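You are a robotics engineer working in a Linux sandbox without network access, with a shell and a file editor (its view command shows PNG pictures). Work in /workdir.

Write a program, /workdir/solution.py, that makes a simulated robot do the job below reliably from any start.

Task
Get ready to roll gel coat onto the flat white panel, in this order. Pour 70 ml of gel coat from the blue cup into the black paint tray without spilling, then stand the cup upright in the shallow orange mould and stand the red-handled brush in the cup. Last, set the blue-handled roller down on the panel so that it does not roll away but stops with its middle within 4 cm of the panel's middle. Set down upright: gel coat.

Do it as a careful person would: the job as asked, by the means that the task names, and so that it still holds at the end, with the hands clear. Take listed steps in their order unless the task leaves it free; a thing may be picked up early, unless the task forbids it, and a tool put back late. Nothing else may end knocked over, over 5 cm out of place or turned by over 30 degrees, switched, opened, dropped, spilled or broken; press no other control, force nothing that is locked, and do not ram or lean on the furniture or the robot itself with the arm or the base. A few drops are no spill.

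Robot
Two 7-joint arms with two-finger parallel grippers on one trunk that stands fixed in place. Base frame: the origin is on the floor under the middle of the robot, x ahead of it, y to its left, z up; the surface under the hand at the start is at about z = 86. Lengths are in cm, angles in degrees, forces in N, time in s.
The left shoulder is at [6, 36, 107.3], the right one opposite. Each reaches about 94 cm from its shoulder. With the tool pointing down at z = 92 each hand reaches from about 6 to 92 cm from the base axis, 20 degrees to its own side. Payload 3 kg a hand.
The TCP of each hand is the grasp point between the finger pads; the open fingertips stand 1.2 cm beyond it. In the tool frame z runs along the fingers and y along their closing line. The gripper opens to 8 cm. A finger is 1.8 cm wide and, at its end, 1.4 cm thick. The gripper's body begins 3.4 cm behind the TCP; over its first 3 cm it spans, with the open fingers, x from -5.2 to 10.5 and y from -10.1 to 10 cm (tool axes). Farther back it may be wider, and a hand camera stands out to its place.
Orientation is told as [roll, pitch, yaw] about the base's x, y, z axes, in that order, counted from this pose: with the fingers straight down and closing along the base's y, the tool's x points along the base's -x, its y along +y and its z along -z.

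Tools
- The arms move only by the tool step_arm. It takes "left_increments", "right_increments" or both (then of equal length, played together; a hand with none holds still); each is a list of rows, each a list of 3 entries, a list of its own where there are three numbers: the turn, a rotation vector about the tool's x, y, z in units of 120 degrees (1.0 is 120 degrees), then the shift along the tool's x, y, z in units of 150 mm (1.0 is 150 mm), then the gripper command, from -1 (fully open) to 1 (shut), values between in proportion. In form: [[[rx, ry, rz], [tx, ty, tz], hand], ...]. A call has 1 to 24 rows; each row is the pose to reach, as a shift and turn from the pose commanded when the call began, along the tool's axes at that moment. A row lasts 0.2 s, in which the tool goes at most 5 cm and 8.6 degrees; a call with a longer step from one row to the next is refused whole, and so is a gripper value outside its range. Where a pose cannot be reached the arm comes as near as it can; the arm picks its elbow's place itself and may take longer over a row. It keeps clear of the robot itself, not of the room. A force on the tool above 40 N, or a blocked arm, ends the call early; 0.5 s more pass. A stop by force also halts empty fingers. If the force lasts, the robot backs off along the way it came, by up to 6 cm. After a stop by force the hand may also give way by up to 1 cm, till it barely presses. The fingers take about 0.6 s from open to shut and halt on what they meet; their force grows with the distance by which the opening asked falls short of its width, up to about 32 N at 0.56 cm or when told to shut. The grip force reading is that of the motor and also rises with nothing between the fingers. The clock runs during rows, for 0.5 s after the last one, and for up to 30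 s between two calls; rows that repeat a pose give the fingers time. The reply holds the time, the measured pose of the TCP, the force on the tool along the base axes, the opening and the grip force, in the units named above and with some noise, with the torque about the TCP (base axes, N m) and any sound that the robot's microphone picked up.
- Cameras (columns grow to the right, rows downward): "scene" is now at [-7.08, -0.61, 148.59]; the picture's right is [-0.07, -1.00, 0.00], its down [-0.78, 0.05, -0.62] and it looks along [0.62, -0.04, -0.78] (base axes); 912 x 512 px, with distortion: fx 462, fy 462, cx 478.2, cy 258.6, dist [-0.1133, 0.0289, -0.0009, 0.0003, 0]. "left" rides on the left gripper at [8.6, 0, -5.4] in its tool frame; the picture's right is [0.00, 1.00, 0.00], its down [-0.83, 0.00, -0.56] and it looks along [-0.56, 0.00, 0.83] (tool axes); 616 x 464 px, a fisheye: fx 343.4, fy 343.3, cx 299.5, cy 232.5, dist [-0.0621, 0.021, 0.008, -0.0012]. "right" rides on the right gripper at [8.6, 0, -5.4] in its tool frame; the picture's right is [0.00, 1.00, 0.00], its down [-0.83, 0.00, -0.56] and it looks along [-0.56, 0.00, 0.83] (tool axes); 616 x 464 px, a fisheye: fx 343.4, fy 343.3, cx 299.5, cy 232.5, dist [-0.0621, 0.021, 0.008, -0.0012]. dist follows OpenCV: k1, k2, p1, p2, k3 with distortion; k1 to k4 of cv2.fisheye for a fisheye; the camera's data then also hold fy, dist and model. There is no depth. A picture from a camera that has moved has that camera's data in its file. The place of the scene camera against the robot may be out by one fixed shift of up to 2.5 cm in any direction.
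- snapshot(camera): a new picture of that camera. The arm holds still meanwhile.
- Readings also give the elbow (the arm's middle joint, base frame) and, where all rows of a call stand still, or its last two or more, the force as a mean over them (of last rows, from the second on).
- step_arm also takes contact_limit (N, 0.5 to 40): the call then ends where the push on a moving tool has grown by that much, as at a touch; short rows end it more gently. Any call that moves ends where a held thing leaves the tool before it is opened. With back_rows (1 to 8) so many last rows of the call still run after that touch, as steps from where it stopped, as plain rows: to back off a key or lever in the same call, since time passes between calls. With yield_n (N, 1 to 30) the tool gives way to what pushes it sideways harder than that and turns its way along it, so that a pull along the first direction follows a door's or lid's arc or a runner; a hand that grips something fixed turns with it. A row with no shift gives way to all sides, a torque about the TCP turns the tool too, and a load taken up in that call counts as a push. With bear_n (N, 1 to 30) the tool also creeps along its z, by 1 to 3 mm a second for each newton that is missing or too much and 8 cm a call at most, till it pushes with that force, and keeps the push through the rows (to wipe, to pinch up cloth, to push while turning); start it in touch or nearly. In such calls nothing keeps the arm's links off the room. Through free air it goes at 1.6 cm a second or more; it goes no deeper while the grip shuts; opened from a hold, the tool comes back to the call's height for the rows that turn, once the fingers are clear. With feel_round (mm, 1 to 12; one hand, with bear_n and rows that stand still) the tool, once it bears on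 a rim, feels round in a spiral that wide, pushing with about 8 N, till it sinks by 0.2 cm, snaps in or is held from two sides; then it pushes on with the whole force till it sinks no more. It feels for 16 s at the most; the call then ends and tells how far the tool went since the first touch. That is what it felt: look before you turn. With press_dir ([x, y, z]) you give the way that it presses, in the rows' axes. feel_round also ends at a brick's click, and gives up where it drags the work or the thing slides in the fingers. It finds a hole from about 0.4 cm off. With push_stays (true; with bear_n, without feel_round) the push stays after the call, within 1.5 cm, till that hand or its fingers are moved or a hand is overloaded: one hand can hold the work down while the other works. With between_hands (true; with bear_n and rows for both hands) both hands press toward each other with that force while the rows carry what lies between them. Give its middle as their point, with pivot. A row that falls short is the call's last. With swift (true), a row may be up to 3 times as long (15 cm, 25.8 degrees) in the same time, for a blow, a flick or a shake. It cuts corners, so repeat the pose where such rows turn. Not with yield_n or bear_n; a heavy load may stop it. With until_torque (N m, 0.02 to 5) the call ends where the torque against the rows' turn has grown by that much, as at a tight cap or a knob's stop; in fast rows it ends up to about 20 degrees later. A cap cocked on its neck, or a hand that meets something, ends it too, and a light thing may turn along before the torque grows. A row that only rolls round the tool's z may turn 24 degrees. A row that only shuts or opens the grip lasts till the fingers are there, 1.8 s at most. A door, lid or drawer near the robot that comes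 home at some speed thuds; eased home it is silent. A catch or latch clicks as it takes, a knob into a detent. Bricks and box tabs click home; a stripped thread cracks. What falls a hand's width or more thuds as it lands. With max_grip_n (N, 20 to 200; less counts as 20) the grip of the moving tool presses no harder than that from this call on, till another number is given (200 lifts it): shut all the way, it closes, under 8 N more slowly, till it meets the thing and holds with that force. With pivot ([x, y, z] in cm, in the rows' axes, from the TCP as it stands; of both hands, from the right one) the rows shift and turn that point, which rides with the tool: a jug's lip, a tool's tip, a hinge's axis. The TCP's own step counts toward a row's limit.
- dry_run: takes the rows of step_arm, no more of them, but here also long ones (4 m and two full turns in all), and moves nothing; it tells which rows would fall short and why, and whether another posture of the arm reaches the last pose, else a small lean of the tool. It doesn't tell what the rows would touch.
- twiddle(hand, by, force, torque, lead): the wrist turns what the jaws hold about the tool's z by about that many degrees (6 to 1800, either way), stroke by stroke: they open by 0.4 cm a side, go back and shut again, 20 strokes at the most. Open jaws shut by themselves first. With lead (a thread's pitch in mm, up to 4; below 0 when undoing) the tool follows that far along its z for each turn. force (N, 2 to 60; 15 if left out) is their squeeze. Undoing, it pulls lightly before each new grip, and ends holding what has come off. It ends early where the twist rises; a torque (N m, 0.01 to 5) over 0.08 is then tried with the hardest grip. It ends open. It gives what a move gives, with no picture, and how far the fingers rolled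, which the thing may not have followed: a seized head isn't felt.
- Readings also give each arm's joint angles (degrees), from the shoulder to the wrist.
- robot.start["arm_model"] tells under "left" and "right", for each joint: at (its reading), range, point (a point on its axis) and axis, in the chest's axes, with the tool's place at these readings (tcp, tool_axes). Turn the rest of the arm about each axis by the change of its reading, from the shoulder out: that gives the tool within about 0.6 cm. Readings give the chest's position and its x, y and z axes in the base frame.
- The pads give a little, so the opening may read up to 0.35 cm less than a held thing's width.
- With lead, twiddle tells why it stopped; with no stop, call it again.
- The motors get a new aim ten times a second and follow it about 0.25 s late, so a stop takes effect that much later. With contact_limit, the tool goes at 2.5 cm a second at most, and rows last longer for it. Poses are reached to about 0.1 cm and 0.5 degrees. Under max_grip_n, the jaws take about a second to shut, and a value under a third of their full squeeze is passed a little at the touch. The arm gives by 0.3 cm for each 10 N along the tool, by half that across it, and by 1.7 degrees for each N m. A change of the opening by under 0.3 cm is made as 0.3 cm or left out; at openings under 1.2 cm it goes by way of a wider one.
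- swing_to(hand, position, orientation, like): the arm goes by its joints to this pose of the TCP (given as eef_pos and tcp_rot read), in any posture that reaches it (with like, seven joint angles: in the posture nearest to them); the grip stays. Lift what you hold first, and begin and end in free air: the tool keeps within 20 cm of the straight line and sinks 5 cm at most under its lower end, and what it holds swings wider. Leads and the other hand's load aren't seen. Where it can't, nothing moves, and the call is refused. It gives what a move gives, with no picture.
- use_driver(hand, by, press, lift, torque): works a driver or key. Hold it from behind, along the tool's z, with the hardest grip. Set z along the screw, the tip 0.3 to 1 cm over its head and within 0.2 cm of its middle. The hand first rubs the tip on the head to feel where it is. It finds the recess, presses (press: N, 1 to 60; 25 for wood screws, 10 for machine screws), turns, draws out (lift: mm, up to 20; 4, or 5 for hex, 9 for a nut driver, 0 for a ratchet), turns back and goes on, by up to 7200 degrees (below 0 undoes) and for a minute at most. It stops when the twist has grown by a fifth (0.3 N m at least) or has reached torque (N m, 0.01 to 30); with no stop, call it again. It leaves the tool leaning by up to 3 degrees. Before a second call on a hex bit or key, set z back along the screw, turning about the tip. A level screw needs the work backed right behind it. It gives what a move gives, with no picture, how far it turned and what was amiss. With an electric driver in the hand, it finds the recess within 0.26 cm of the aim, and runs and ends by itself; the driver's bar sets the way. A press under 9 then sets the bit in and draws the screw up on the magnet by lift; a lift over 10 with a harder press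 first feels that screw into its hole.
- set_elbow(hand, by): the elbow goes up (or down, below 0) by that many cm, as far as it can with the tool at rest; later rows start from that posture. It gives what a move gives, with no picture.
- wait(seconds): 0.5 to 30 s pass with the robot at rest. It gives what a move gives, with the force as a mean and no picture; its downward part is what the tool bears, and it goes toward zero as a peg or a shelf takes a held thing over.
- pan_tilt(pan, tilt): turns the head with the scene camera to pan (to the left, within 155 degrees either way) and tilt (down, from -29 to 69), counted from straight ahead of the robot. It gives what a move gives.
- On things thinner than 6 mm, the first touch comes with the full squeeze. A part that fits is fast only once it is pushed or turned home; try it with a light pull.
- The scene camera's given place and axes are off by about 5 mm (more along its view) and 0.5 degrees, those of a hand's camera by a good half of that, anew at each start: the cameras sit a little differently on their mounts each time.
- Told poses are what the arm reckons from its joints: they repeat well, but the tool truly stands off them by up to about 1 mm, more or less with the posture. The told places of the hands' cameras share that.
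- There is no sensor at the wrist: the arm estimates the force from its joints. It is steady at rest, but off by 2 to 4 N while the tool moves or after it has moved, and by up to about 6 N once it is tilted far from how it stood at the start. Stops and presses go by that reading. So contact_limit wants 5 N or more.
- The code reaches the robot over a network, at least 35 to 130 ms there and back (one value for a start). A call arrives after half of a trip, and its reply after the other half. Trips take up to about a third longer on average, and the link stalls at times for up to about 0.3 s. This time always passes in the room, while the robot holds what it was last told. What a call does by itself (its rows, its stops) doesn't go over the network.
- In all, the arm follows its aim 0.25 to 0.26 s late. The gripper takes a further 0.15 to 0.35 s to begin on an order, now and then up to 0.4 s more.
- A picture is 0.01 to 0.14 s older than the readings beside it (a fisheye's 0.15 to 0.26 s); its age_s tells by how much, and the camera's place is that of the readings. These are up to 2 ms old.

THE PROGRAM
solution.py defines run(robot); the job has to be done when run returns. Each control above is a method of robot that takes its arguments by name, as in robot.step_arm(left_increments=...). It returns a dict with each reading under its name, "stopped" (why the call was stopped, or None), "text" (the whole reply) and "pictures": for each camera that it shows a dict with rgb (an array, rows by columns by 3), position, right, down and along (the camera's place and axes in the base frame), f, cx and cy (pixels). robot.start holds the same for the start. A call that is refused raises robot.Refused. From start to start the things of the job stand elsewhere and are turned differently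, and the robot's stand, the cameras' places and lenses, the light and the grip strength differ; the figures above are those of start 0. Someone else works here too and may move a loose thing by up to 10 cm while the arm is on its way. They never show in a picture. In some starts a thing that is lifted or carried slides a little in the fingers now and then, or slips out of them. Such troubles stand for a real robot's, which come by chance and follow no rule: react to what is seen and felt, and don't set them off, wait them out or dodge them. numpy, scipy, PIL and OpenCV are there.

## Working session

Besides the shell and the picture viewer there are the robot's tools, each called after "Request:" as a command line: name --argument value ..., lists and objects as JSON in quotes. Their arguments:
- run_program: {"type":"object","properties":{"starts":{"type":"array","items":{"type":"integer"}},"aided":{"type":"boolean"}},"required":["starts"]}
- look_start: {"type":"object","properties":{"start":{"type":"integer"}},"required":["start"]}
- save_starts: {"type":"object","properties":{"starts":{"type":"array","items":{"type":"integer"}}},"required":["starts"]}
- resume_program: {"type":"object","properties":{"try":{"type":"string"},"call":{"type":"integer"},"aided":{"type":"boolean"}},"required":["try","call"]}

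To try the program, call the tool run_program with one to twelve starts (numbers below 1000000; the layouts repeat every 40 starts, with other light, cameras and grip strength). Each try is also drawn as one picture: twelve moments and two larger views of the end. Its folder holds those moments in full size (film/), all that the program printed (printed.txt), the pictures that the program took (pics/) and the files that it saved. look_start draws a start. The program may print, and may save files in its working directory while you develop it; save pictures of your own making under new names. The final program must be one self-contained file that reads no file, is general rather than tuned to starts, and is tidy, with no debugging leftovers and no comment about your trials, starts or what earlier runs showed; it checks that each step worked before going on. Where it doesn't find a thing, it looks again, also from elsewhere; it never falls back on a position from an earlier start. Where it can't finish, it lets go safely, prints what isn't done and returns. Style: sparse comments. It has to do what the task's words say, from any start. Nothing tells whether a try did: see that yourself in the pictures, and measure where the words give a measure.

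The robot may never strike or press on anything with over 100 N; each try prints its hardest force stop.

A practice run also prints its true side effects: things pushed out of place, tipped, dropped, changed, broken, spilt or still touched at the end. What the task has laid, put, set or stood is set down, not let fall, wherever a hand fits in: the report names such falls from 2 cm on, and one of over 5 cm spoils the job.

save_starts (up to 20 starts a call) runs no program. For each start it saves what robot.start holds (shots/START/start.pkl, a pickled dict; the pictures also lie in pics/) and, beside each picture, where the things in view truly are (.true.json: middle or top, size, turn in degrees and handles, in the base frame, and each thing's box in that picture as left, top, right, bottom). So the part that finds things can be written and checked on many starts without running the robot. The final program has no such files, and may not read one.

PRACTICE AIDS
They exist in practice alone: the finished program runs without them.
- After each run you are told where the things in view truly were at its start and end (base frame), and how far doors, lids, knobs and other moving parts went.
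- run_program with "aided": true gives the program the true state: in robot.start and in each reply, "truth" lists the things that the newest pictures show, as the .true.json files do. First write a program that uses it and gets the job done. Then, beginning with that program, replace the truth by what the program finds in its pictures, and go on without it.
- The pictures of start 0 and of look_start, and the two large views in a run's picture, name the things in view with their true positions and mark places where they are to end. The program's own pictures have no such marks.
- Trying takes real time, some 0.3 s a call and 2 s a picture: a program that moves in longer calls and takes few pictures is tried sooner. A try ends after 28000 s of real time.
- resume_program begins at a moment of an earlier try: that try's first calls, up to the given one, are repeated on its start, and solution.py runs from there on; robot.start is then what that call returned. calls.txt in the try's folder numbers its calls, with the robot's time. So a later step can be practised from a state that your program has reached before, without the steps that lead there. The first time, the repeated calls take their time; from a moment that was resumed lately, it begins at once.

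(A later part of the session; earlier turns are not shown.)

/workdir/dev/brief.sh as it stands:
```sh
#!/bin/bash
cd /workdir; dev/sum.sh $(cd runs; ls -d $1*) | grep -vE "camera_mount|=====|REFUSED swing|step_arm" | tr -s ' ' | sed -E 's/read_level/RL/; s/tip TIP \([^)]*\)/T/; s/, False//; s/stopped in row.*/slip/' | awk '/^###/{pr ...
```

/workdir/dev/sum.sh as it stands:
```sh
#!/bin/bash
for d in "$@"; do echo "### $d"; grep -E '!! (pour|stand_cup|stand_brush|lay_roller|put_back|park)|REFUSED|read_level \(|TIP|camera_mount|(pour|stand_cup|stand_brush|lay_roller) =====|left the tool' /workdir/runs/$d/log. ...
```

Request:
run_program --starts '[41,42,43,45,46,47,48,51,52,55]' --aided true

```text
start 41: the program ran to its end; ended at 432 s after 266 calls; force stops 0; side effects: none; picture: runs/027_start41/film.png
truly, at the start (base frame, cm): gel coat cup middle [35.0, 15.0, 91.0], turned -90.0 degrees; paint tray middle [40.0, -10.0, 89.2], turned -90.0 degrees; mould top [55.8, 29.8, 86.6], turned 80.0 degrees; laminating brush middle [26.7, 29.6, 86.8], turned -159.0 degrees; resin roller middle [37.0, -42.9, 87.2], turned 72.0 degrees; fibreglass panel middle [65.6, -7.0, 86.6], turned -177.0 degrees; fume fan vanes middle [88.5, -2.1, 112.5], turned to 0.0 degrees (shut 0.0, open 180.0); hatch mould middle [55.8, 29.8, 87.3], turned 80.0 degrees; mixing cup middle [76.5, 34.0, 91.0], turned -90.0 degrees; mixing cup middle [74.5, 44.0, 91.0], turned -90.0 degrees
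truly, at the end (base frame, cm): gel coat cup middle [55.9, 29.2, 91.6], turned -101.0 degrees; paint tray middle [40.0, -10.0, 89.2], turned -90.0 degrees; mould top [55.8, 29.8, 86.6], turned 80.0 degrees; laminating brush middle [56.3, 31.2, 97.8], turned -101.0 degrees; resin roller middle [64.4, -8.2, 88.4], turned 58.0 degrees; fibreglass panel middle [65.6, -7.0, 86.6], turned -177.0 degrees; front carton flap middle [37.0, -90.3, 97.9], turned to 214.2 degrees (shut 0.0, open 190.0); left carton flap middle [59.1, -65.0, 99.0], turned to 200.2 degrees (shut 0.0, open 190.0); wiring bag middle [58.3, -82.2, 96.7]; rubber mallet middle [33.0, -79.7, 88.6], turned -94.0 degrees; wiring bag middle [58.3, -82.2, 92.8], turned -89.0 degrees
truly, parts that move: fume fan vanes turns from 0 (shut) to 180 (open) degrees: 0 at the start, 0 to 0 on the way, 0 at the end; vice jaw slides from 0 (shut) to 80 (open) mm: 0 at the start, 0 to 0 on the way, 0 at the end; left carton flap turns from 0 (shut) to 190 (open) degrees: 200.2 at the start, 200.2 to 200.2 on the way, 200.2 at the end; back carton flap turns from 0 (shut) to 190 (open) degrees: 6.7 at the start, 6.7 to 6.7 on the way, 6.7 at the end; front carton flap turns from 0 (shut) to 190 (open) degrees: 214.2 at the start, 214.2 to 214.2 on the way, 214.2 at the end; vent cock turns from 0 (shut) to 90 (open) degrees: 0 at the start, 0 to 0 on the way, 0 at the end; pump switch turns from 0 (shut) to 90 (open) degrees: 0 at the start, 0 to 0 on the way, 0 at the end; catalyst pump slides from 0 (shut) to 13 (open) mm: -0 at the start, -0 to -0 on the way, -0 at the end
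Poured 70 ml.
All done.

start 42: the program ran to its end; ended at 575 s after 358 calls; force stops 0; side effects: cup tipped; cup was dropped, not set down; picture: runs/027_start42/film.png
truly, at the start (base frame, cm): gel coat cup middle [32.7, 20.8, 91.0], turned 79.0 degrees; paint tray middle [43.1, -5.5, 89.2], turned -1.0 degrees; mould top [64.5, 27.4, 86.6], turned 177.0 degrees; laminating brush middle [38.2, 36.1, 86.8], turned -133.0 degrees; resin roller middle [53.1, -49.8, 87.2], turned -106.0 degrees; fibreglass panel middle [75.1, -14.8, 86.6], turned 168.0 degrees; hatch mould middle [64.5, 27.4, 87.3], turned 177.0 degrees
truly, at the end (base frame, cm): gel coat cup middle [33.8, -6.0, 89.7], turned -65.0 degrees; paint tray middle [43.1, -5.5, 89.2], turned -1.0 degrees; mould top [64.5, 27.4, 86.6], turned 177.0 degrees; laminating brush middle [38.2, 36.1, 86.8], turned -133.0 degrees; resin roller middle [53.1, -49.8, 87.2], turned -106.0 degrees; fibreglass panel middle [75.1, -14.8, 86.6], turned 168.0 degrees; vice jaw middle [30.0, 87.0, 93.0], slid to 0.0 (shut 0.0, open 8.0); vice screw bar middle [22.5, 87.0, 90.6], turned to 0.0 degrees (shut 0.0, open 200.0); front carton flap middle [47.0, -95.3, 97.9], turned to 214.2 degrees (shut 0.0, open 190.0); roller drum middle [49.3, -61.4, 87.2], turned to 0.9 degrees (shut 0.0, open 360.0)
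truly, parts that move: vice jaw slides from 0 (shut) to 80 (open) mm: 0 at the start, 0 to 0 on the way, 0 at the end; vice screw bar turns from 0 (shut) to 200 (open) degrees: 0 at the start, 0 to 0 on the way, 0 at the end; left carton flap turns from 0 (shut) to 190 (open) degrees: 200.2 at the start, 200.2 to 200.2 on the way, 200.2 at the end; roller drum turns from 0 (shut) to 360 (open) degrees: 0.9 at the start, 0.9 to 0.9 on the way, 0.9 at the end; front carton flap turns from 0 (shut) to 190 (open) degrees: 214.2 at the start, 214.2 to 214.2 on the way, 214.2 at the end; vent cock turns from 0 (shut) to 90 (open) degrees: 0 at the start, 0 to 0 on the way, 0 at the end; catalyst pump slides from 0 (shut) to 13 (open) mm: -0 at the start, -0 to -0 on the way, -0 at the end; resin scale tare button slides from 0 (shut) to 2 (open) mm: -0 at the start, -0 to -0 on the way, -0 at the end
Not done: pour the gel coat; stand the cup in the mould; stand the brush in the cup; lay the roller on the panel (the cup was not found).

start 43: the program ran to its end; ended at 463 s after 274 calls; force stops 0; side effects: none; picture: runs/027_start43/film.png
truly, at the start (base frame, cm): gel coat cup middle [45.0, 5.0, 91.0], turned -90.0 degrees; paint tray middle [44.1, -18.1, 89.2], turned -178.0 degrees; mould top [65.2, 18.2, 86.6], turned -105.0 degrees; laminating brush middle [39.6, 19.7, 86.8], turned -44.0 degrees; resin roller middle [44.5, -58.9, 87.2], turned 172.0 degrees; fibreglass panel middle [75.0, -23.5, 86.6], turned 67.0 degrees; hatch mould middle [65.2, 18.2, 87.3], turned -105.0 degrees; mixing cup middle [86.5, 24.0, 91.0], turned -90.0 degrees; mixing cup middle [84.5, 34.0, 91.0], turned -90.0 degrees; fume fan vanes middle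 [98.5, -12.1, 112.5], turned to 0.0 degrees (shut 0.0, open 180.0); wax tin middle [95.5, 4.0, 87.5], turned -90.0 degrees
truly, at the end (base frame, cm): gel coat cup middle [65.2, 18.2, 91.6], turned -100.0 degrees; paint tray middle [44.1, -18.1, 89.2], turned -178.0 degrees; mould top [65.2, 18.2, 86.6], turned -105.0 degrees; laminating brush middle [65.2, 18.2, 98.0], turned 88.0 degrees; resin roller middle [74.4, -21.8, 88.4], turned -58.0 degrees; fibreglass panel middle [75.0, -23.5, 86.6], turned 67.0 degrees
truly, parts that move: fume fan vanes turns from 0 (shut) to 180 (open) degrees: 0 at the start, 0 to 0 on the way, 0 at the end; vent cock turns from 0 (shut) to 90 (open) degrees: 0 at the start, 0 to 0 on the way, 0 at the end; pump switch turns from 0 (shut) to 90 (open) degrees: 0 at the start, 0 to 0 on the way, 0 at the end; roller drum turns from 0 (shut) to 360 (open) degrees: 1.3 at the start, 1.3 to 9.7 on the way, 9.7 at the end; catalyst pump slides from 0 (shut) to 13 (open) mm: -0 at the start, -0 to -0 on the way, -0 at the end; resin scale tare button slides from 0 (shut) to 2 (open) mm: -0 at the start, -0 to -0 on the way, -0 at the end; fume fan speed dial turns from 0 (shut) to 120 (open) degrees: 0 at the start, 0 to 0 on the way, 0 at the end; left carton flap turns from 0 (shut) to 190 (open) degrees: 200.2 at the start, 200.2 to 200.2 on the way, 200.2 at the end
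Poured 69 ml.
All done.

start 45: the program ran to its end; ended at 413 s after 246 calls; force stops 0; side effects: none; picture: runs/027_start45/film.png
truly, at the start (base frame, cm): gel coat cup middle [48.4, 16.0, 91.0], turned -62.0 degrees; paint tray middle [50.0, -15.0, 89.2], turned -90.0 degrees; mould top [58.2, 40.3, 86.6], turned 176.0 degrees; laminating brush middle [39.0, 20.0, 86.8], turned -90.0 degrees; resin roller middle [52.1, -53.2, 87.2], turned 27.0 degrees; fibreglass panel middle [78.5, -23.8, 86.6], turned 1.0 degrees; hatch mould middle [58.2, 40.3, 87.3], turned 176.0 degrees; fume fan vanes middle [98.4, -7.1, 112.5], turned to 0.0 degrees (shut 0.0, open 180.0)
truly, at the end (base frame, cm): gel coat cup middle [58.4, 40.3, 91.6], turned -32.0 degrees; paint tray middle [50.0, -15.0, 89.2], turned -90.0 degrees; mould top [58.2, 40.3, 86.6], turned 176.0 degrees; laminating brush middle [58.4, 40.3, 98.0], turned 87.0 degrees; resin roller middle [77.8, -22.1, 88.4], turned -50.0 degrees; fibreglass panel middle [78.5, -23.8, 86.6], turned 1.0 degrees; front carton flap middle [47.0, -95.3, 97.9], turned to 214.2 degrees (shut 0.0, open 190.0)
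truly, parts that move: fume fan vanes turns from 0 (shut) to 180 (open) degrees: 0 at the start, 0 to 0 on the way, 0 at the end; vice jaw slides from 0 (shut) to 80 (open) mm: 0 at the start, 0 to 0 on the way, 0 at the end; left carton flap turns from 0 (shut) to 190 (open) degrees: 200.2 at the start, 200.2 to 200.2 on the way, 200.2 at the end; roller drum turns from 0 (shut) to 360 (open) degrees: 1.3 at the start, 0.7 to 2.6 on the way, 2.6 at the end; front carton flap turns from 0 (shut) to 190 (open) degrees: 214.2 at the start, 214.2 to 214.2 on the way, 214.2 at the end; vent cock turns from 0 (shut) to 90 (open) degrees: 0 at the start, 0 to 0 on the way, 0 at the end; fume fan speed dial turns from 0 (shut) to 120 (open) degrees: 0 at the start, 0 to 0 on the way, 0 at the end; resin scale tare button slides from 0 (shut) to 2 (open) mm: -0 at the start, -0 to -0 on the way, -0 at the end
Poured 70 ml.
All done.

start 46: the program ran to its end; ended at 423 s after 266 calls; force stops 0; side effects: none; picture: runs/027_start46/film.png
truly, at the start (base frame, cm): gel coat cup middle [42.2, 3.6, 91.0], turned 86.0 degrees; paint tray middle [36.8, -19.9, 89.2], turned 173.0 degrees; mould top [53.9, 25.3, 86.6], turned -2.0 degrees; laminating brush middle [31.1, 17.8, 86.8], turned -88.0 degrees; resin roller middle [33.9, -47.9, 87.2], turned -18.0 degrees; fibreglass panel middle [66.5, -23.6, 86.6], turned -170.0 degrees; hatch mould middle [53.9, 25.3, 87.3], turned -2.0 degrees; fume fan vanes middle [93.5, -12.1, 112.5], turned to 0.0 degrees (shut 0.0, open 180.0); mixing cup middle [81.5, 24.0, 91.0], turned -90.0 degrees
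truly, at the end (base frame, cm): gel coat cup middle [54.1, 25.3, 91.6], turned 105.0 degrees; paint tray middle [36.8, -19.9, 89.2], turned 173.0 degrees; mould top [53.9, 25.3, 86.6], turned -2.0 degrees; laminating brush middle [54.1, 25.2, 98.0], turned 82.0 degrees; resin roller middle [65.3, -24.9, 88.4], turned 65.0 degrees; fibreglass panel middle [66.5, -23.6, 86.6], turned -170.0 degrees; left carton flap middle [64.1, -75.0, 99.0], turned to 200.2 degrees (shut 0.0, open 190.0); front carton flap middle [42.0, -100.3, 97.9], turned to 214.2 degrees (shut 0.0, open 190.0)
truly, parts that move: fume fan vanes turns from 0 (shut) to 180 (open) degrees: 0 at the start, 0 to 0 on the way, 0 at the end; vent cock turns from 0 (shut) to 90 (open) degrees: 0 at the start, 0 to 0 on the way, 0 at the end; pump switch turns from 0 (shut) to 90 (open) degrees: 0 at the start, 0 to 0 on the way, 0 at the end; left carton flap turns from 0 (shut) to 190 (open) degrees: 200.2 at the start, 200.2 to 200.2 on the way, 200.2 at the end; roller drum turns from 0 (shut) to 360 (open) degrees: 1.2 at the start, 0.1 to 5.6 on the way, 5.6 at the end; front carton flap turns from 0 (shut) to 190 (open) degrees: 214.2 at the start, 214.2 to 214.2 on the way, 214.2 at the end; resin scale tare button slides from 0 (shut) to 2 (open) mm: -0 at the start, -0 to -0 on the way, -0 at the end; vice jaw slides from 0 (shut) to 80 (open) mm: 0 at the start, 0 to 0 on the way, 0 at the end
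Poured 70 ml.
All done.

start 47: the program ran to its end; ended at 528 s after 291 calls; force stops 0; side effects: none; picture: runs/027_start47/film.png
truly, at the start (base frame, cm): gel coat cup middle [59.0, 17.4, 91.0], turned 105.0 degrees; paint tray middle [57.6, -12.2, 89.2], turned 2.0 degrees; mould top [69.2, 46.9, 86.6], turned -89.0 degrees; laminating brush middle [46.8, 38.7, 86.8], turned -58.0 degrees; resin roller middle [46.0, -42.1, 87.2], turned -92.0 degrees; fibreglass panel middle [87.0, -19.9, 86.6], turned -178.0 degrees; hatch mould middle [69.2, 46.9, 87.3], turned -89.0 degrees
truly, at the end (base frame, cm): gel coat cup middle [69.2, 46.8, 91.6], turned 124.0 degrees; paint tray middle [57.6, -12.2, 89.2], turned 2.0 degrees; mould top [69.2, 46.9, 86.6], turned -89.0 degrees; laminating brush middle [69.3, 46.8, 98.0], turned -21.0 degrees; resin roller middle [86.1, -20.4, 88.3], turned 72.0 degrees; fibreglass panel middle [87.0, -19.9, 86.6], turned -178.0 degrees; vice jaw middle [40.0, 92.0, 93.0], slid to 0.0 (shut 0.0, open 8.0); vice screw bar middle [32.5, 92.0, 90.6], turned to 0.0 degrees (shut 0.0, open 200.0); front carton flap middle [57.0, -90.3, 97.9], turned to 214.2 degrees (shut 0.0, open 190.0)
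truly, parts that move: vice jaw slides from 0 (shut) to 80 (open) mm: 0 at the start, 0 to 0 on the way, 0 at the end; vice screw bar turns from 0 (shut) to 200 (open) degrees: 0 at the start, 0 to 0 on the way, 0 at the end; left carton flap turns from 0 (shut) to 190 (open) degrees: 200.2 at the start, 200.2 to 200.2 on the way, 200.2 at the end; roller drum turns from 0 (shut) to 360 (open) degrees: 0.9 at the start, 0.9 to 40.8 on the way, 40.8 at the end; front carton flap turns from 0 (shut) to 190 (open) degrees: 214.2 at the start, 214.2 to 214.2 on the way, 214.2 at the end; vent cock turns from 0 (shut) to 90 (open) degrees: 0 at the start, 0 to 0 on the way, 0 at the end; resin scale tare button slides from 0 (shut) to 2 (open) mm: -0 at the start, -0 to -0 on the way, -0 at the end; fume fan speed dial turns from 0 (shut) to 120 (open) degrees: 0 at the start, 0 to 0 on the way, 0 at the end
Poured 70 ml.
All done.

start 48: the program ran to its end; ended at 464 s after 262 calls; force stops 0; side effects: none; picture: runs/027_start48/film.png
truly, at the start (base frame, cm): gel coat cup middle [38.1, 15.9, 91.0], turned 77.0 degrees; paint tray middle [41.6, -8.5, 89.2], turned 96.0 degrees; mould top [56.5, 35.0, 86.6], turned -90.0 degrees; laminating brush middle [27.1, 32.8, 86.8], turned 142.0 degrees; resin roller middle [36.7, -39.7, 87.2], turned -24.0 degrees; fibreglass panel middle [67.4, -14.6, 86.6], turned 176.0 degrees; hatch mould middle [56.5, 35.0, 87.3], turned -90.0 degrees; mixing cup middle [76.5, 34.0, 91.0], turned -90.0 degrees; fume fan vanes middle [88.5, -2.1, 112.5], turned to 0.0 degrees (shut 0.0, open 180.0); mixing cup middle [74.5, 44.0, 91.0], turned -90.0 degrees; wax sponge middle [85.0, -21.5, 87.3]; black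 cable middle [75.5, -39.9, 86.4]; catalyst pump middle [97.4, 35.0, 113.1], slid to -0.0 (shut 0.0, open 1.3); resin jug middle [73.3, 58.0, 93.2], turned 100.0 degrees; fume fan middle [92.5, -3.1, 105.9], turned -105.0 degrees; roller drum middle [47.7, -45.1, 87.2], turned to 0.9 degrees (shut 0.0, open 360.0)
truly, at the end (base frame, cm): gel coat cup middle [56.8, 35.0, 91.6], turned 66.0 degrees; paint tray middle [41.6, -8.5, 89.2], turned 96.0 degrees; mould top [56.5, 35.0, 86.6], turned -90.0 degrees; laminating brush middle [56.8, 35.1, 98.0], turned 81.0 degrees; resin roller middle [66.9, -13.1, 88.4], turned -59.0 degrees; fibreglass panel middle [67.4, -14.6, 86.6], turned 176.0 degrees; front carton flap middle [37.0, -90.3, 97.9], turned to 214.2 degrees (shut 0.0, open 190.0); left carton flap middle [59.1, -65.0, 99.0], turned to 200.2 degrees (shut 0.0, open 190.0); wiring bag middle [58.3, -82.2, 96.7]; rubber mallet middle [33.0, -79.7, 88.6], turned -94.0 degrees; wiring bag middle [58.3, -82.2, 92.8], turned -89.0 degrees
truly, parts that move: fume fan vanes turns from 0 (shut) to 180 (open) degrees: 0 at the start, 0 to 0 on the way, 0 at the end; catalyst pump slides from 0 (shut) to 13 (open) mm: -0 at the start, -0 to -0 on the way, -0 at the end; roller drum turns from 0 (shut) to 360 (open) degrees: 0.9 at the start, -2.3 to 0.9 on the way, -2.3 at the end; fume fan speed dial turns from 0 (shut) to 120 (open) degrees: 0 at the start, 0 to 0 on the way, 0 at the end; vent cock turns from 0 (shut) to 90 (open) degrees: 0 at the start, 0 to 0 on the way, 0 at the end; left carton flap turns from 0 (shut) to 190 (open) degrees: 200.2 at the start, 200.2 to 200.2 on the way, 200.2 at the end; back carton flap turns from 0 (shut) to 190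 (open) degrees: 6.7 at the start, 6.7 to 6.7 on the way, 6.7 at the end; front carton flap turns from 0 (shut) to 190 (open) degrees: 214.2 at the start, 214.2 to 214.2 on the way, 214.2 at the end
Poured 70 ml.
All done.

start 51: the program ran to its end; ended at 396 s after 241 calls; force stops 0; side effects: none; picture: runs/027_start51/film.png
truly, at the start (base frame, cm): gel coat cup middle [53.0, 9.0, 91.0], turned 69.0 degrees; paint tray middle [43.7, -15.2, 89.2], turned 7.0 degrees; mould top [66.5, 30.0, 86.6], turned -90.0 degrees; laminating brush middle [40.6, 31.4, 86.8], turned 134.0 degrees; resin roller middle [39.7, -47.7, 87.2], turned 43.0 degrees; fibreglass panel middle [78.3, -25.6, 86.6], turned 177.0 degrees; roller drum middle [49.1, -39.7, 87.2], turned to 0.9 degrees (shut 0.0, open 360.0); hatch mould middle [66.5, 30.0, 87.3], turned -90.0 degrees
truly, at the end (base frame, cm): gel coat cup middle [66.6, 29.9, 91.6], turned 63.0 degrees; paint tray middle [43.7, -15.2, 89.2], turned 7.0 degrees; mould top [66.5, 30.0, 86.6], turned -90.0 degrees; laminating brush middle [66.6, 29.7, 98.0], turned -66.0 degrees; resin roller middle [76.8, -26.7, 88.4], turned 52.0 degrees; fibreglass panel middle [78.3, -25.6, 86.6], turned 177.0 degrees; front carton flap middle [47.0, -95.3, 97.9], turned to 214.2 degrees (shut 0.0, open 190.0)
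truly, parts that move: roller drum turns from 0 (shut) to 360 (open) degrees: 0.9 at the start, 0.1 to 4.7 on the way, 4.7 at the end; vice jaw slides from 0 (shut) to 80 (open) mm: 0 at the start, 0 to 0 on the way, 0 at the end; left carton flap turns from 0 (shut) to 190 (open) degrees: 200.2 at the start, 200.2 to 200.2 on the way, 200.2 at the end; front carton flap turns from 0 (shut) to 190 (open) degrees: 214.2 at the start, 214.2 to 214.2 on the way, 214.2 at the end; vent cock turns from 0 (shut) to 90 (open) degrees: 0 at the start, 0 to 0 on the way, 0 at the end; catalyst pump slides from 0 (shut) to 13 (open) mm: -0 at the start, -0 to -0 on the way, -0 at the end; resin scale tare button slides from 0 (shut) to 2 (open) mm: -0 at the start, -0 to -0 on the way, -0 at the end; fume fan vanes turns from 0 (shut) to 180 (open) degrees: 0 at the start, 0 to 0 on the way, 0 at the end
Poured 69 ml.
All done.

start 52: the program ran to its end; ended at 444 s after 264 calls; force stops 0; side effects: none; picture: runs/027_start52/film.png
truly, at the start (base frame, cm): gel coat cup middle [60.6, 19.2, 91.0], turned -59.0 degrees; paint tray middle [41.9, -12.7, 89.2], turned -179.0 degrees; mould top [57.5, 41.1, 86.6], turned -89.0 degrees; laminating brush middle [36.8, 31.8, 86.8], turned 98.0 degrees; resin roller middle [63.3, -41.3, 87.2], turned -93.0 degrees; fibreglass panel middle [73.6, -4.9, 86.6], turned 2.0 degrees; fume fan vanes middle [93.5, -2.1, 112.5], turned to 0.0 degrees (shut 0.0, open 180.0); hatch mould middle [57.5, 41.1, 87.3], turned -89.0 degrees
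truly, at the end (base frame, cm): gel coat cup middle [57.8, 41.0, 91.6], turned -9.0 degrees; paint tray middle [41.9, -12.7, 89.2], turned -179.0 degrees; mould top [57.5, 41.1, 86.6], turned -89.0 degrees; laminating brush middle [57.8, 41.0, 98.0], turned -69.0 degrees; resin roller middle [72.7, -2.9, 88.4], turned -54.0 degrees; fibreglass panel middle [73.6, -4.9, 86.6], turned 1.0 degrees; front carton flap middle [42.0, -90.3, 97.9], turned to 214.2 degrees (shut 0.0, open 190.0); left carton flap middle [64.1, -65.0, 99.0], turned to 200.2 degrees (shut 0.0, open 190.0); rubber mallet middle [38.0, -79.7, 88.6], turned -94.0 degrees; wiring bag middle [63.4, -82.2, 96.7]
truly, parts that move: fume fan vanes turns from 0 (shut) to 180 (open) degrees: 0 at the start, 0 to 0 on the way, 0 at the end; vice jaw slides from 0 (shut) to 80 (open) mm: 0 at the start, 0 to 0 on the way, 0 at the end; left carton flap turns from 0 (shut) to 190 (open) degrees: 200.2 at the start, 200.2 to 200.2 on the way, 200.2 at the end; roller drum turns from 0 (shut) to 360 (open) degrees: 0.9 at the start, -4.4 to 8 on the way, 7.9 at the end; front carton flap turns from 0 (shut) to 190 (open) degrees: 214.2 at the start, 214.2 to 214.2 on the way, 214.2 at the end; vent cock turns from 0 (shut) to 90 (open) degrees: 0 at the start, 0 to 0 on the way, 0 at the end; resin scale tare button slides from 0 (shut) to 2 (open) mm: -0 at the start, -0 to -0 on the way, -0 at the end; catalyst pump slides from 0 (shut) to 13 (open) mm: -0 at the start, -0 to -0 on the way, -0 at the end
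Poured 71 ml.
All done.

start 55: the program ran to its end; ended at 448 s after 263 calls; force stops 0; side effects: none; picture: runs/027_start55/film.png
truly, at the start (base frame, cm): gel coat cup middle [60.7, 4.2, 91.0], turned -177.0 degrees; paint tray middle [43.2, -18.9, 89.2], turned -13.0 degrees; mould top [53.7, 25.9, 86.6], turned 80.0 degrees; laminating brush middle [35.1, 21.1, 86.8], turned 87.0 degrees; resin roller middle [61.1, -56.1, 87.2], turned 69.0 degrees; fibreglass panel middle [73.2, -30.4, 86.6], turned 1.0 degrees; hatch mould middle [53.7, 25.9, 87.3], turned 80.0 degrees; roller drum middle [65.9, -44.8, 87.2], turned to 0.9 degrees (shut 0.0, open 360.0)
truly, at the end (base frame, cm): gel coat cup middle [53.8, 25.7, 91.6], turned -130.0 degrees; paint tray middle [43.2, -18.9, 89.2], turned -13.0 degrees; mould top [53.7, 25.9, 86.6], turned 80.0 degrees; laminating brush middle [53.8, 25.6, 98.0], turned -86.0 degrees; resin roller middle [72.4, -28.4, 88.4], turned -55.0 degrees; fibreglass panel middle [73.2, -30.4, 86.6], turned 1.0 degrees; left carton flap middle [64.1, -75.0, 99.0], turned to 200.2 degrees (shut 0.0, open 190.0); front carton flap middle [42.0, -100.3, 97.9], turned to 214.2 degrees (shut 0.0, open 190.0)
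truly, parts that move: roller drum turns from 0 (shut) to 360 (open) degrees: 0.9 at the start, 0.7 to 38 on the way, 37.9 at the end; vent cock turns from 0 (shut) to 90 (open) degrees: 0 at the start, 0 to 0 on the way, 0 at the end; vice jaw slides from 0 (shut) to 80 (open) mm: 0 at the start, 0 to 0 on the way, 0 at the end; left carton flap turns from 0 (shut) to 190 (open) degrees: 200.2 at the start, 200.2 to 200.2 on the way, 200.2 at the end; front carton flap turns from 0 (shut) to 190 (open) degrees: 214.2 at the start, 214.2 to 214.2 on the way, 214.2 at the end; pump switch turns from 0 (shut) to 90 (open) degrees: 0 at the start, 0 to 0 on the way, 0 at the end; resin scale tare button slides from 0 (shut) to 2 (open) mm: -0 at the start, -0 to -0 on the way, -0 at the end; catalyst pump slides from 0 (shut) to 13 (open) mm: -0 at the start, -0 to -0 on the way, -0 at the end
Poured 69 ml.
All done.
```

```bash
cd /workdir; dev/brief.sh 027; n=$(grep -n '!!' runs/027_start42/log.txt | head -1 | cut -d: -f1); sed -n "$((n-42)),$((n+8))p" runs/027_start42/log.txt | sed -E 's/np.float64\(([-0-9]+\.[0-9])[0-9]*\)/\1/g' | cut -c1-260
```

```text
027_start41  RL (134.5) ; T 69.29 ; RL (72.8) ; T 70.98 ; RL (64.8) ;
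027_start42  !! pour Trouble the cup slipped out; !! pour Trouble the cup slipped out; RL (134.8) ; T 69.24 ; RL (134.5, True) ; T 69.24 ; !! pour Trouble the cup slipped out; !! put_back Trouble slip; !! pour Lost the cup was not found;
027_start43  RL (134.1) ; T 69.38 ; RL (73.9) ; T 71.38 ; RL (65.1) ;
027_start45  RL (134.5) ; T 69.30 ; RL (74.4) ; T 71.30 ; RL (64.0) ;
027_start46  RL (133.8) ; T 69.42 ; RL (75.3) ; T 71.72 ; RL (63.9) ;
027_start47  RL (134.1) ; T 69.38 ; RL (71.2) ; T 70.87 ; RL (66.6) ; T 71.49 ; RL (64.3) ;
027_start48  RL (134.4) ; T 69.31 ; RL (74.8) ; T 71.40 ; RL (64.2) ;
027_start51  RL (134.1) ; T 69.37 ; RL (72.7) ; T 71.14 ; RL (65.1) ;
027_start52  RL (133.8) ; T 69.44 ; RL (67.8) ; T 70.34 ; RL (67.2) ; T 71.51 ; RL (62.6) ;
027_start55  RL (134.6) ; T 69.27 ; RL (74.2) ; T 71.21 ; RL (65.9) ;
[  38.4 #24]    step_arm l 9 play<go<view<calibrate [ 67.4   26.9  108.28] [  7  12   9 104 -31  67 -79] F [-0.7 -1.5 -0.5] w 8.01 
[  38.4 #24] go left k 39 cost 0.87 best 0.87 n 110 / 133 tool [71.4 26.8  0.2] (0.1s)
[  39.5 #26] snap 4 left calibrate-view
[  39.5 #26] camera_mount [ 0.1  -0.03 -0.37  0.08 -0.02  0.39] (0.9s)
[  42.2 #28]    step_arm l 4 play<go<view<locate [ 69.29  23.71 117.95] [ 13  25   8  69 -27  99 -62] F [ 0.3 -1.7  0.8] w 8.01 
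[  42.2 #28] go left k 53 cost 0.71 best 0.71 n 100 / 133 tool [98.4 26.6 -0.1] (0.0s)
[  43.3 #30] snap 5 left locate-view
[  43.3 #30] search mould [(0.88, 64.6, 27.5, 176.5), (0.44, 61.7, 30.7, 86.3), (0.43, 73.1, 27.0, 176.9)] (0.1s)
[  43.3 #30] spot mould [ 64.56  27.5   86.   176.55] {'centre': [64.5, 27.4, 87.3], 'yaw': 177.0, 'tilt': 0} (0.2s)
[  46.7 #32]    step_arm l 11 play<go<view<locate [ 46.34  -9.44 121.57] [ 38  19  24  74 -31 103 -60] F [ 0.2 -0.8 -0.1] w 8.01 
[  48.2 #33]    swing_to l 0 straighten<go<view<locate [ 46.34  -9.41 121.56] [ 56  18   1  75 -24 101 -64] F [ 0.1 -1.5 -0.8] w 8.01 
[  48.2 #33] go left k 53 cost 0.58 best 0.58 n 104 / 133 tool [61.2 27.3  0.3] (0.1s)
[  49.4 #35] snap 6 left locate-view
[  49.4 #35] search tray [(0.86, 43.4, -5.1, 178.5), (0.51, 57.0, -5.4, -1.6), (0.45, 40.6, -1.9, 89.1)] (0.1s)
[  49.4 #35] spot tray [ 43.42  -5.08  86.   358.53] {'centre': [43.1, -5.5, 89.2], 'yaw': -1.0, 'tilt': 0} (0.2s)
[  52.1 #37]    step_arm l 8 play<go<view<locate [ 36.15  16.4  118.29] [ 49 -24  -4 126 -19  99 -40] F [ 0.5 -2.6  0.7] w 8.01 
[  52.1 #37] go left k 60 cost 0.81 best 0.81 n 131 / 133 tool [93.8 26.9 -0.3] (0.1s)
[  53.3 #39] snap 7 left locate-view
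[  53.3 #39] search cup [(1.0, 32.6, 20.8, 0.0), (0.0, 32.5, 11.0, 0.0), (0.0, 42.1, 20.6, 0.0)] (0.1s)
[  53.3 #39] spot cup [32.64 20.79 86.    0.  ] {'centre': [32.7, 20.8, 91.0], 'yaw': 79.0, 'tilt': 0} (0.1s)
[  55.7 #40]    step_arm l 6 play<set_jaws<pick<take_cup [ 36.12  16.41 118.29] [ 49 -24  -4 126 -19  99 -40] F [ 0.7 -1.6  1. ] w 8.01 
[  58.3 #42]    step_arm l 9 play<go<pick<take_cup [ 48.06   9.02 110.98] [ 44  10  -7  98 -11 102 -22] F [-0.7 -2.   0.5] w 8.01 
[  60.7 #43]    step_arm l 9 play<go<pick<take_cup [36.05 16.93 98.56] [ 43  -5  -6 136  -8  83 -10] F [-0.6 -1.5  1.2] w 8.01 
[  60.7 #43] go left k 16 cost 2.45 best 2.45 n 21 / 28 tool [130.2  35.   -0.1] (0.1s)
[  61.8 #45] snap 8 left take_cup-pick
[  61.8 #45] search cup [(1.0, 32.7, 20.8, 0.0), (0.01, 42.1, 20.4, 0.0), (0.0, 30.6, 11.2, 0.0)] (0.0s)
[  61.8 #45] follow cup True [32.7  20.82 86.    0.  ] {'centre': [32.7, 20.8, 91.0], 'yaw': 79.0, 'tilt': 0} (0.1s)
[  63.3 #46]    step_arm l 3 play<move<pick<take_cup [35.96 16.87 94.6 ] [ 42  -1  -6 138  -8  77  -9] F [-0.3 -2.7  1.4] w 8.01 
[  64.4 #48] snap 9 left take_cup-pick
[  64.4 #48] search cup [(1.0, 32.7, 20.8, 0.0), (0.0, 28.8, 27.4, 0.0), (0.0, 39.5, 12.4, 0.0)] (0.1s)
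[  64.4 #48] follow cup True [32.69 20.84 86.    0.  ] {'centre': [32.7, 20.8, 91.0], 'yaw': 79.0, 'tilt': 0} (0.1s)
[  65.5 #49]    step_arm l 1 play<move<pick<take_cup [35.72 17.26 94.57] [ 42  -2  -6 139  -8  77  -9] F [-0.6 -2.8 -0.1] w 8.01 
[  68.1 #50]    step_arm l 10 play<move<pick<take_cup [32.82 20.81 94.59] [ 41  -9  -7 147 -10  76 -10] F [-0.7 -1.9  0.8] w 8.01 
[  69.2 #52] snap 10 left take_cup-pick
[  69.2 #52] search cup [(0.55, 32.6, 20.9, 0.0), (0.0, 32.3, 30.4, 0.0), (0.0, 23.1, 22.0, 0.0)] (0.0s)
[  69.2 #52] follow cup True [32.65 20.91 86.    0.  ] {'centre': [32.7, 20.8, 91.0], 'yaw': 79.0, 'tilt': 0} (0.1s)
[  71.7 #53]    step_arm l 6 play<set_jaws<pick<take_cup [32.82 20.78 94.6 ] [ 41  -9  -6 147 -10  76  -9] F [-0.9 -2.1  1. ] w 7.08 
[  74.5 #54]    step_arm l 11 play<move<pick<take_cup [ 32.89  20.72 104.65] [ 45 -18  -9 140 -10  93 -10] F [ 0.4 -2.3  0.2] w 7.26 
[  74.5 #54] pick ===== True (0.6s)
[  76.6 #56] snap 11 left take_cup-gauge
[  76.6 #56] gauge ml 127.9 sure False 38 axis [-0.12 -0.2   0.97] tilt 13.8 guess 0.5 slid False rim [ 32.57  20.8  106.59] {'centre': [31.0, 19.6, 91.0], 'yaw': 78.0, 'tilt': 0} (0.9s)
[  78.4 #58]    step_arm l 14 play<go<over_tray<pour [ 32.9   20.69 104.64] [ 45 -18  -9 140 -10  93 -10] F [-0.2 -2.1  1.5] w 0.0 stopped in row 1 (left hand): the held thing left the tool; the commanded pose is now the measured one
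[  78.4 #58] !! go Trouble the cup slipped out
[  78.4 #58] !! pour Trouble the cup slipped out
[  80.8 #60]    step_arm l 1 play<move<rise<put_back [ 32.91  20.68 105.96] [ 44 -19  -9 139 -10  95 -11] F [-0.5 -1.4  0.6] w 0.0 
[  83.2 #61]    step_arm l 6 play<set_jaws<put_back [ 32.9   20.69 105.97] [ 44 -19  -9 138 -10  95 -10] F [-0.4 -1.4  0.7] w 8.01 
[  83.2 #61] put_back ===== None (0.0s)
[  87.0 #63]    step_arm l 15 play<go<retreat<park [ 55.94  37.45 118.68] [ 22   3 -22  96  -6 102 -19] F [ 1.  -3.1  2. ] w 8.01 
[  88.6 #64]    swing_to l 0 straighten<go<retreat<park [ 55.95  37.46 118.67] [  5   3  -4  96  -6 102 -18] F [ 0.1 -1.7  1.3] w 8.01 
[  92.0 #65]    step_arm l 14 play<go<retreat<park [ 32.07  67.99 125.91] [-24 -28 -20 117  -9  89 -12] F [ 0.5 -0.7 -0.1] w 8.01 
[  93.6 #66]    swing_to l 0 straighten<go<retreat<park [ 32.04  68.01 125.86] [-50 -26   0 117   0  88 -21] F [ 0.4 -1.1  0.7] w 8.01 
```

View /workdir/runs/027_start42/film.png

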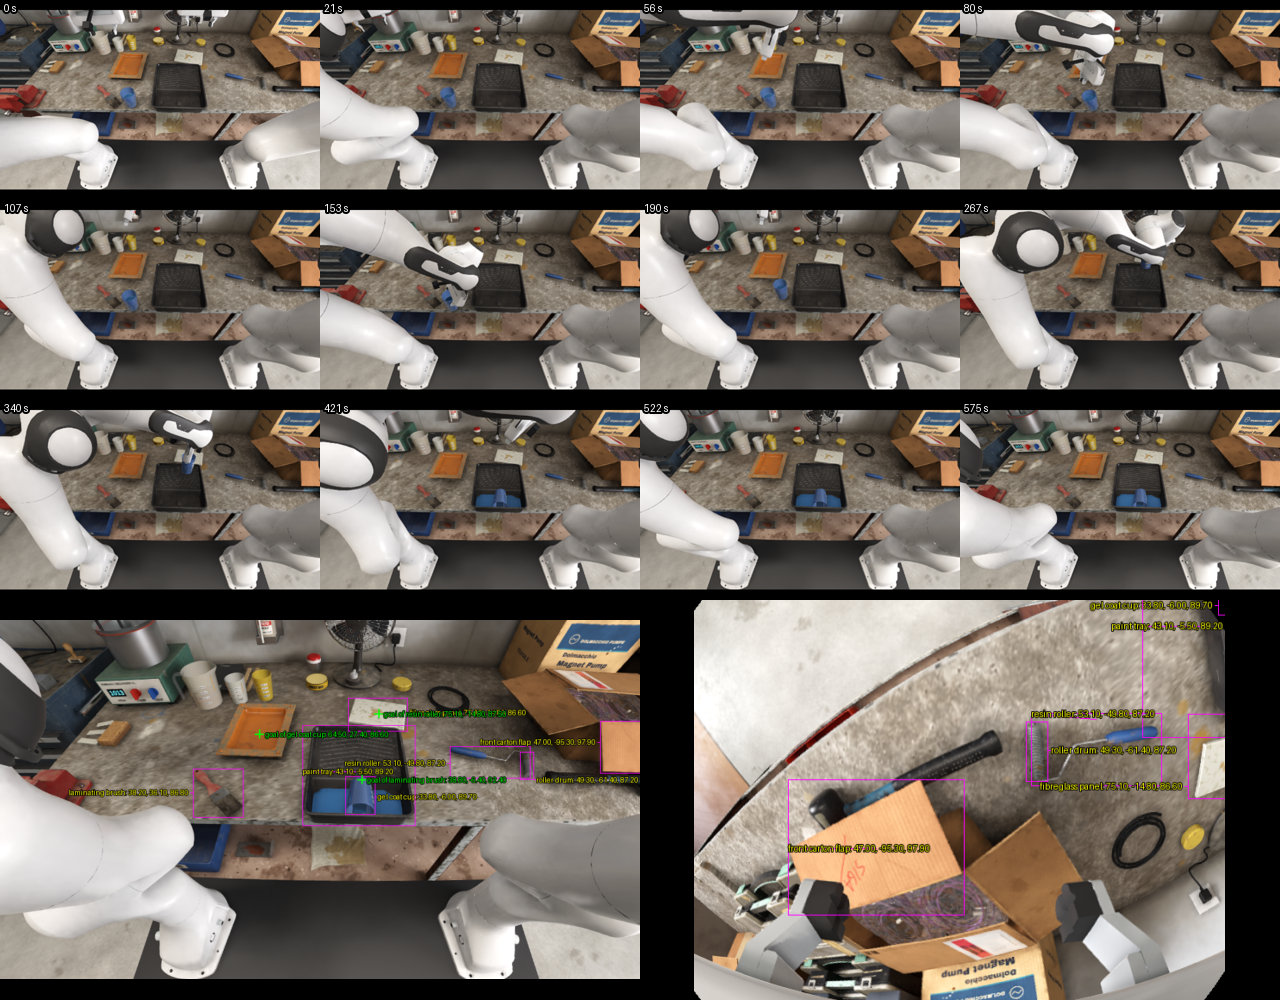

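```bash
cd /workdir; grep -nE "gauge ml|set_jaws<pick|pick =====|TIP|!!|read_level \(" runs/027_start42/log.txt | sed -E 's/np.float64\(([-0-9]+\.[0-9])[0-9]*\)/\1/g; s/step_arm l 6 play<set_jaws<pick<take_cup/jaws/' | cut -c1-250 | sed -n 7,40p; n=$(grep -n 'TIP' runs/027_start42/log.txt | head -1 | cut -d: -f1); sed -n "$((n-9)),$((n+1))p" runs/027_start42/log.txt | cut -c1-190 | grep step_arm;  n=$(grep -n 'TIP' runs/027_start42/log.txt | tail -1 | cut -d: -f1); sed -n "$((n-9)),$((n+4))p" runs/027_start42/log.txt | cut -c1-190 | grep -E "step_arm|wait"
```

```text
117:[ 136.5 #95]    jaws [ 31.34  16.02 118.27] [ 35 -35  13 135 -16  94 -58] F [ 0.2 -3.4 -0.1] w 8.01 
133:[ 152.6 #108]    jaws [31.09 19.51 94.56] [ 28 -12  13 150 -11  74 -17] F [ 0.7 -2.2  1.6] w 7.26 
135:[ 155.4 #109] pick ===== True (0.4s)
137:[ 157.5 #111] gauge ml 134.9 sure True 161 axis [-0.   -0.01  1.  ] tilt 0.6 guess 0.5 slid True rim [ 31.01  19.64 106.24] {'centre': [31.0, 19.6, 101.1], 'yaw': 78.0, 'tilt': 1} (0.9s)
139:[ 160.8 #113] !! go Trouble the cup slipped out
140:[ 160.8 #113] !! pour Trouble the cup slipped out
168:[ 203.4 #138]    jaws [ 32.1   14.83 118.29] [ 56 -25  -6 126 -15 103 -28] F [ 1.3 -2.   1. ] w 7.94 
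185:[ 223.0 #152]    jaws [38.74 15.36 94.57] [ 21  -5  -1 145  32  65  37] F [ 2.1 -0.9  1.3] w 7.22 
187:[ 225.8 #153] pick ===== True (0.6s)
189:[ 227.9 #155] gauge ml 133.0 sure True 121 axis [0.01 0.01 1.  ] tilt 0.6 guess 0.1 slid True rim [ 38.48  15.22 104.2 ] {'centre': [38.5, 15.2, 99.0], 'yaw': 84.0, 'tilt': 0} (0.6s)
200:[ 247.0 #166] gauge ml 133.6 sure True 123 axis [-0.  0.  1.] tilt 0.3 guess 0.2 slid False rim [ 51.34  -6.46 104.33] {'centre': [51.3, -6.6, 99.1], 'yaw': -61.0, 'tilt': 1} (0.8s)
203:[ 253.2 #170] gauge ml 135.1 sure True 137 axis [0. 0. 1.] tilt 0.2 guess 0.5 slid False rim [ 45.62  -6.75 104.35] {'centre': [45.6, -6.9, 99.2], 'yaw': -16.0, 'tilt': 0} (0.9s)
206:[ 258.3 #174] gauge ml 134.2 sure True 114 axis [-0.    0.01  1.  ] tilt 0.3 guess 0.1 slid False rim [ 48.41 -10.   104.28] {'centre': [48.4, -10.1, 99.1], 'yaw': -38.0, 'tilt': 1} (0.9s)
209:[ 265.6 #178] gauge ml 134.6 sure True 151 axis [-0.  0.  1.] tilt 0.1 guess 0.4 slid False rim [ 55.65 -10.12 104.29] {'centre': [55.6, -10.2, 99.1], 'yaw': -106.0, 'tilt': 0} (0.8s)
210:[ 265.6 #178] read_level (134.8, False) (3.6s)
214:[ 274.9 #183] gauge ml 135.1 sure False 50 axis [0.19 0.43 0.89] tilt 27.7 guess 42.4 slid False rim [ 51.6   -9.03 103.87] {'centre': [50.5, -11.4, 99.3], 'yaw': -59.0, 'tilt': 21} (0.8s)
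218:[ 297.5 #187] tip TIP (134.8, 64.8) 69.24114841003738 (1.0s)
221:[ 303.0 #191] gauge ml 128.8 sure False 23 axis [-0.06 -0.52  0.85] tilt 31.4 guess 0.1 slid False rim [ 51.27  -6.33 104.15] {'centre': [51.6, -3.8, 99.7], 'yaw': -51.0, 'tilt': 31} (0.8s)
224:[ 309.3 #195] gauge ml 134.5 sure False 61 axis [ 0.32 -0.41  0.85] tilt 31.4 guess 0.1 slid False rim [ 45.59  -6.89 104.17] {'centre': [44.0, -4.9, 99.7], 'yaw': -6.0, 'tilt': 31} (0.9s)
227:[ 314.4 #199] gauge ml 134.0 sure False 45 axis [ 0.14 -0.51  0.85] tilt 31.7 guess 0.4 slid False rim [ 48.3  -10.05 104.14] {'centre': [47.6, -7.5, 99.7], 'yaw': -29.0, 'tilt': 31} (0.8s)
231:[ 323.2 #204] gauge ml 133.8 sure False 63 axis [-0.37 -0.29  0.88] tilt 28.2 guess 0.1 slid False rim [ 55.61 -10.06 104.1 ] {'centre': [57.4, -8.6, 99.5], 'yaw': -97.0, 'tilt': 28} (0.7s)
234:[ 328.2 #208] gauge ml 133.5 sure False 56 axis [-0.22 -0.42  0.88] tilt 28.2 guess 0.4 slid False rim [ 53.81  -7.67 104.17] {'centre': [54.9, -5.6, 99.6], 'yaw': -74.0, 'tilt': 28} (0.7s)
237:[ 334.3 #212] gauge ml 134.5 sure True 80 axis [-0.46 -0.12  0.88] tilt 28.6 guess 0.4 slid True rim [ 56.63  -9.12 104.15] {'centre': [58.9, -8.6, 99.6], 'yaw': -121.0, 'tilt': 29} (0.9s)
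240:[ 342.0 #216] gauge ml 133.4 sure False 43 axis [ 0. -0.  1.] tilt 0.3 guess 0.5 slid False rim [ 51.13 -10.26 104.34] {'centre': [51.0, -10.4, 99.2], 'yaw': -56.0, 'tilt': 0} (0.9s)
241:[ 342.0 #216] read_level (134.5, True) (6.1s)
245:[ 349.2 #221] gauge ml 129.7 sure True 76 axis [0.2  0.7  0.68] tilt 47.0 guess 42.2 slid True rim [ 51.45  -9.15 103.7 ] {'centre': [50.3, -12.9, 100.3], 'yaw': -48.0, 'tilt': 42} (0.8s)
249:[ 371.8 #225] tip TIP (134.5, 64.8) 69.24114841003738 (1.0s)
253:[ 378.7 #230] gauge ml 124.2 sure False 26 axis [-0.04 -0.21  0.98] tilt 12.1 guess 0.3 slid False rim [ 51.11 -10.83 104.42] {'centre': [51.2, -10.0, 99.4], 'yaw': -54.0, 'tilt': 12} (0.9s)
255:[ 383.2 #232] !! read_level Trouble the cup slipped out
256:[ 383.2 #232] !! pour Trouble the cup slipped out
258:[ 385.3 #234] !! put_back Trouble stopped in row 1 (left hand): the held thing left the tool; the commanded pose is now the measured one
382:[ 561.0 #350] !! pour Lost the cup was not found
[ 269.8 #180]    step_arm l 12 play<move<tip<pour [ 51.18 -10.26 104.66] [ 50  32   6  77 -30  94 -48] F [-0.5 -0.7 -1.3] w 7.24 
[ 272.8 #181]    step_arm l 12 play<tip<pour [ 51.5   -9.39 104.42] [ 31  16  13 103   4  58 -66] F [-1.  -0.2 -0.3] w 7.24 
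[ 279.6 #184]    step_arm l 16 play<move<tip<pour [ 33.    -7.1  104.45] [ 36  -8  20 132  12  50 -60] F [ 1.1 -1.   0. ] w 7.24 
[ 284.3 #185]    step_arm l 20 play<tip<pour [ 33.38  -5.8  101.27] [ 41  -9  11 143  54  38 -98] F [ 0.3  0.1 -0.9] w 7.15 
[ 297.5 #187]    step_arm l 19 play<tip<pour [ 32.6   -8.26 104.69] [ 43  13  27 106 -26  91 -31] F [ 0.8 -0.4 -1.4] w 7.15 
[ 300.9 #189]    step_arm l 13 play<move<read_level<pour [ 51.28  -6.38 104.64] [ 39  26  16  87 -34  91 -46] F [ 0.2 -2.8 -1.4] w 7.15 
[ 344.0 #218]    step_arm l 1 play<move<tip<pour [ 51.23 -10.1  104.78] [ 45  17   3  99 -11  63 -53] F [ 0.  -1.4 -1.2] w 7.15 
[ 347.1 #219]    step_arm l 12 play<tip<pour [ 51.5   -8.88 104.35] [ 29  11  11 115  44  43 -95] F [ 0.7  0.6 -0.9] w 7.15 
[ 353.9 #222]    step_arm l 16 play<move<tip<pour [ 33.03  -7.13 104.75] [ 39 -12  15 142  47  37 -86] F [ 0.4 -0.8 -2. ] w 7.15 
[ 358.5 #223]    step_arm l 20 play<tip<pour [ 33.54  -5.74 101.67] [  42   -9    5  146   90   45 -128] F [ 0.7  0.2 -0.1] w 7.15 
[ 371.8 #225]    step_arm l 19 play<tip<pour [ 32.55  -8.5  104.78] [ 32  -1  30 122 -11  64 -39] F [ 0.6 -0.8 -1.5] w 7.15 
[ 375.2 #227]    step_arm l 13 play<move<read_level<pour [ 51.13 -10.68 105.  ] [ 29  22  24  94 -21  70 -47] F [ 0.2 -0.5 -1.1] w 7.15 
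```

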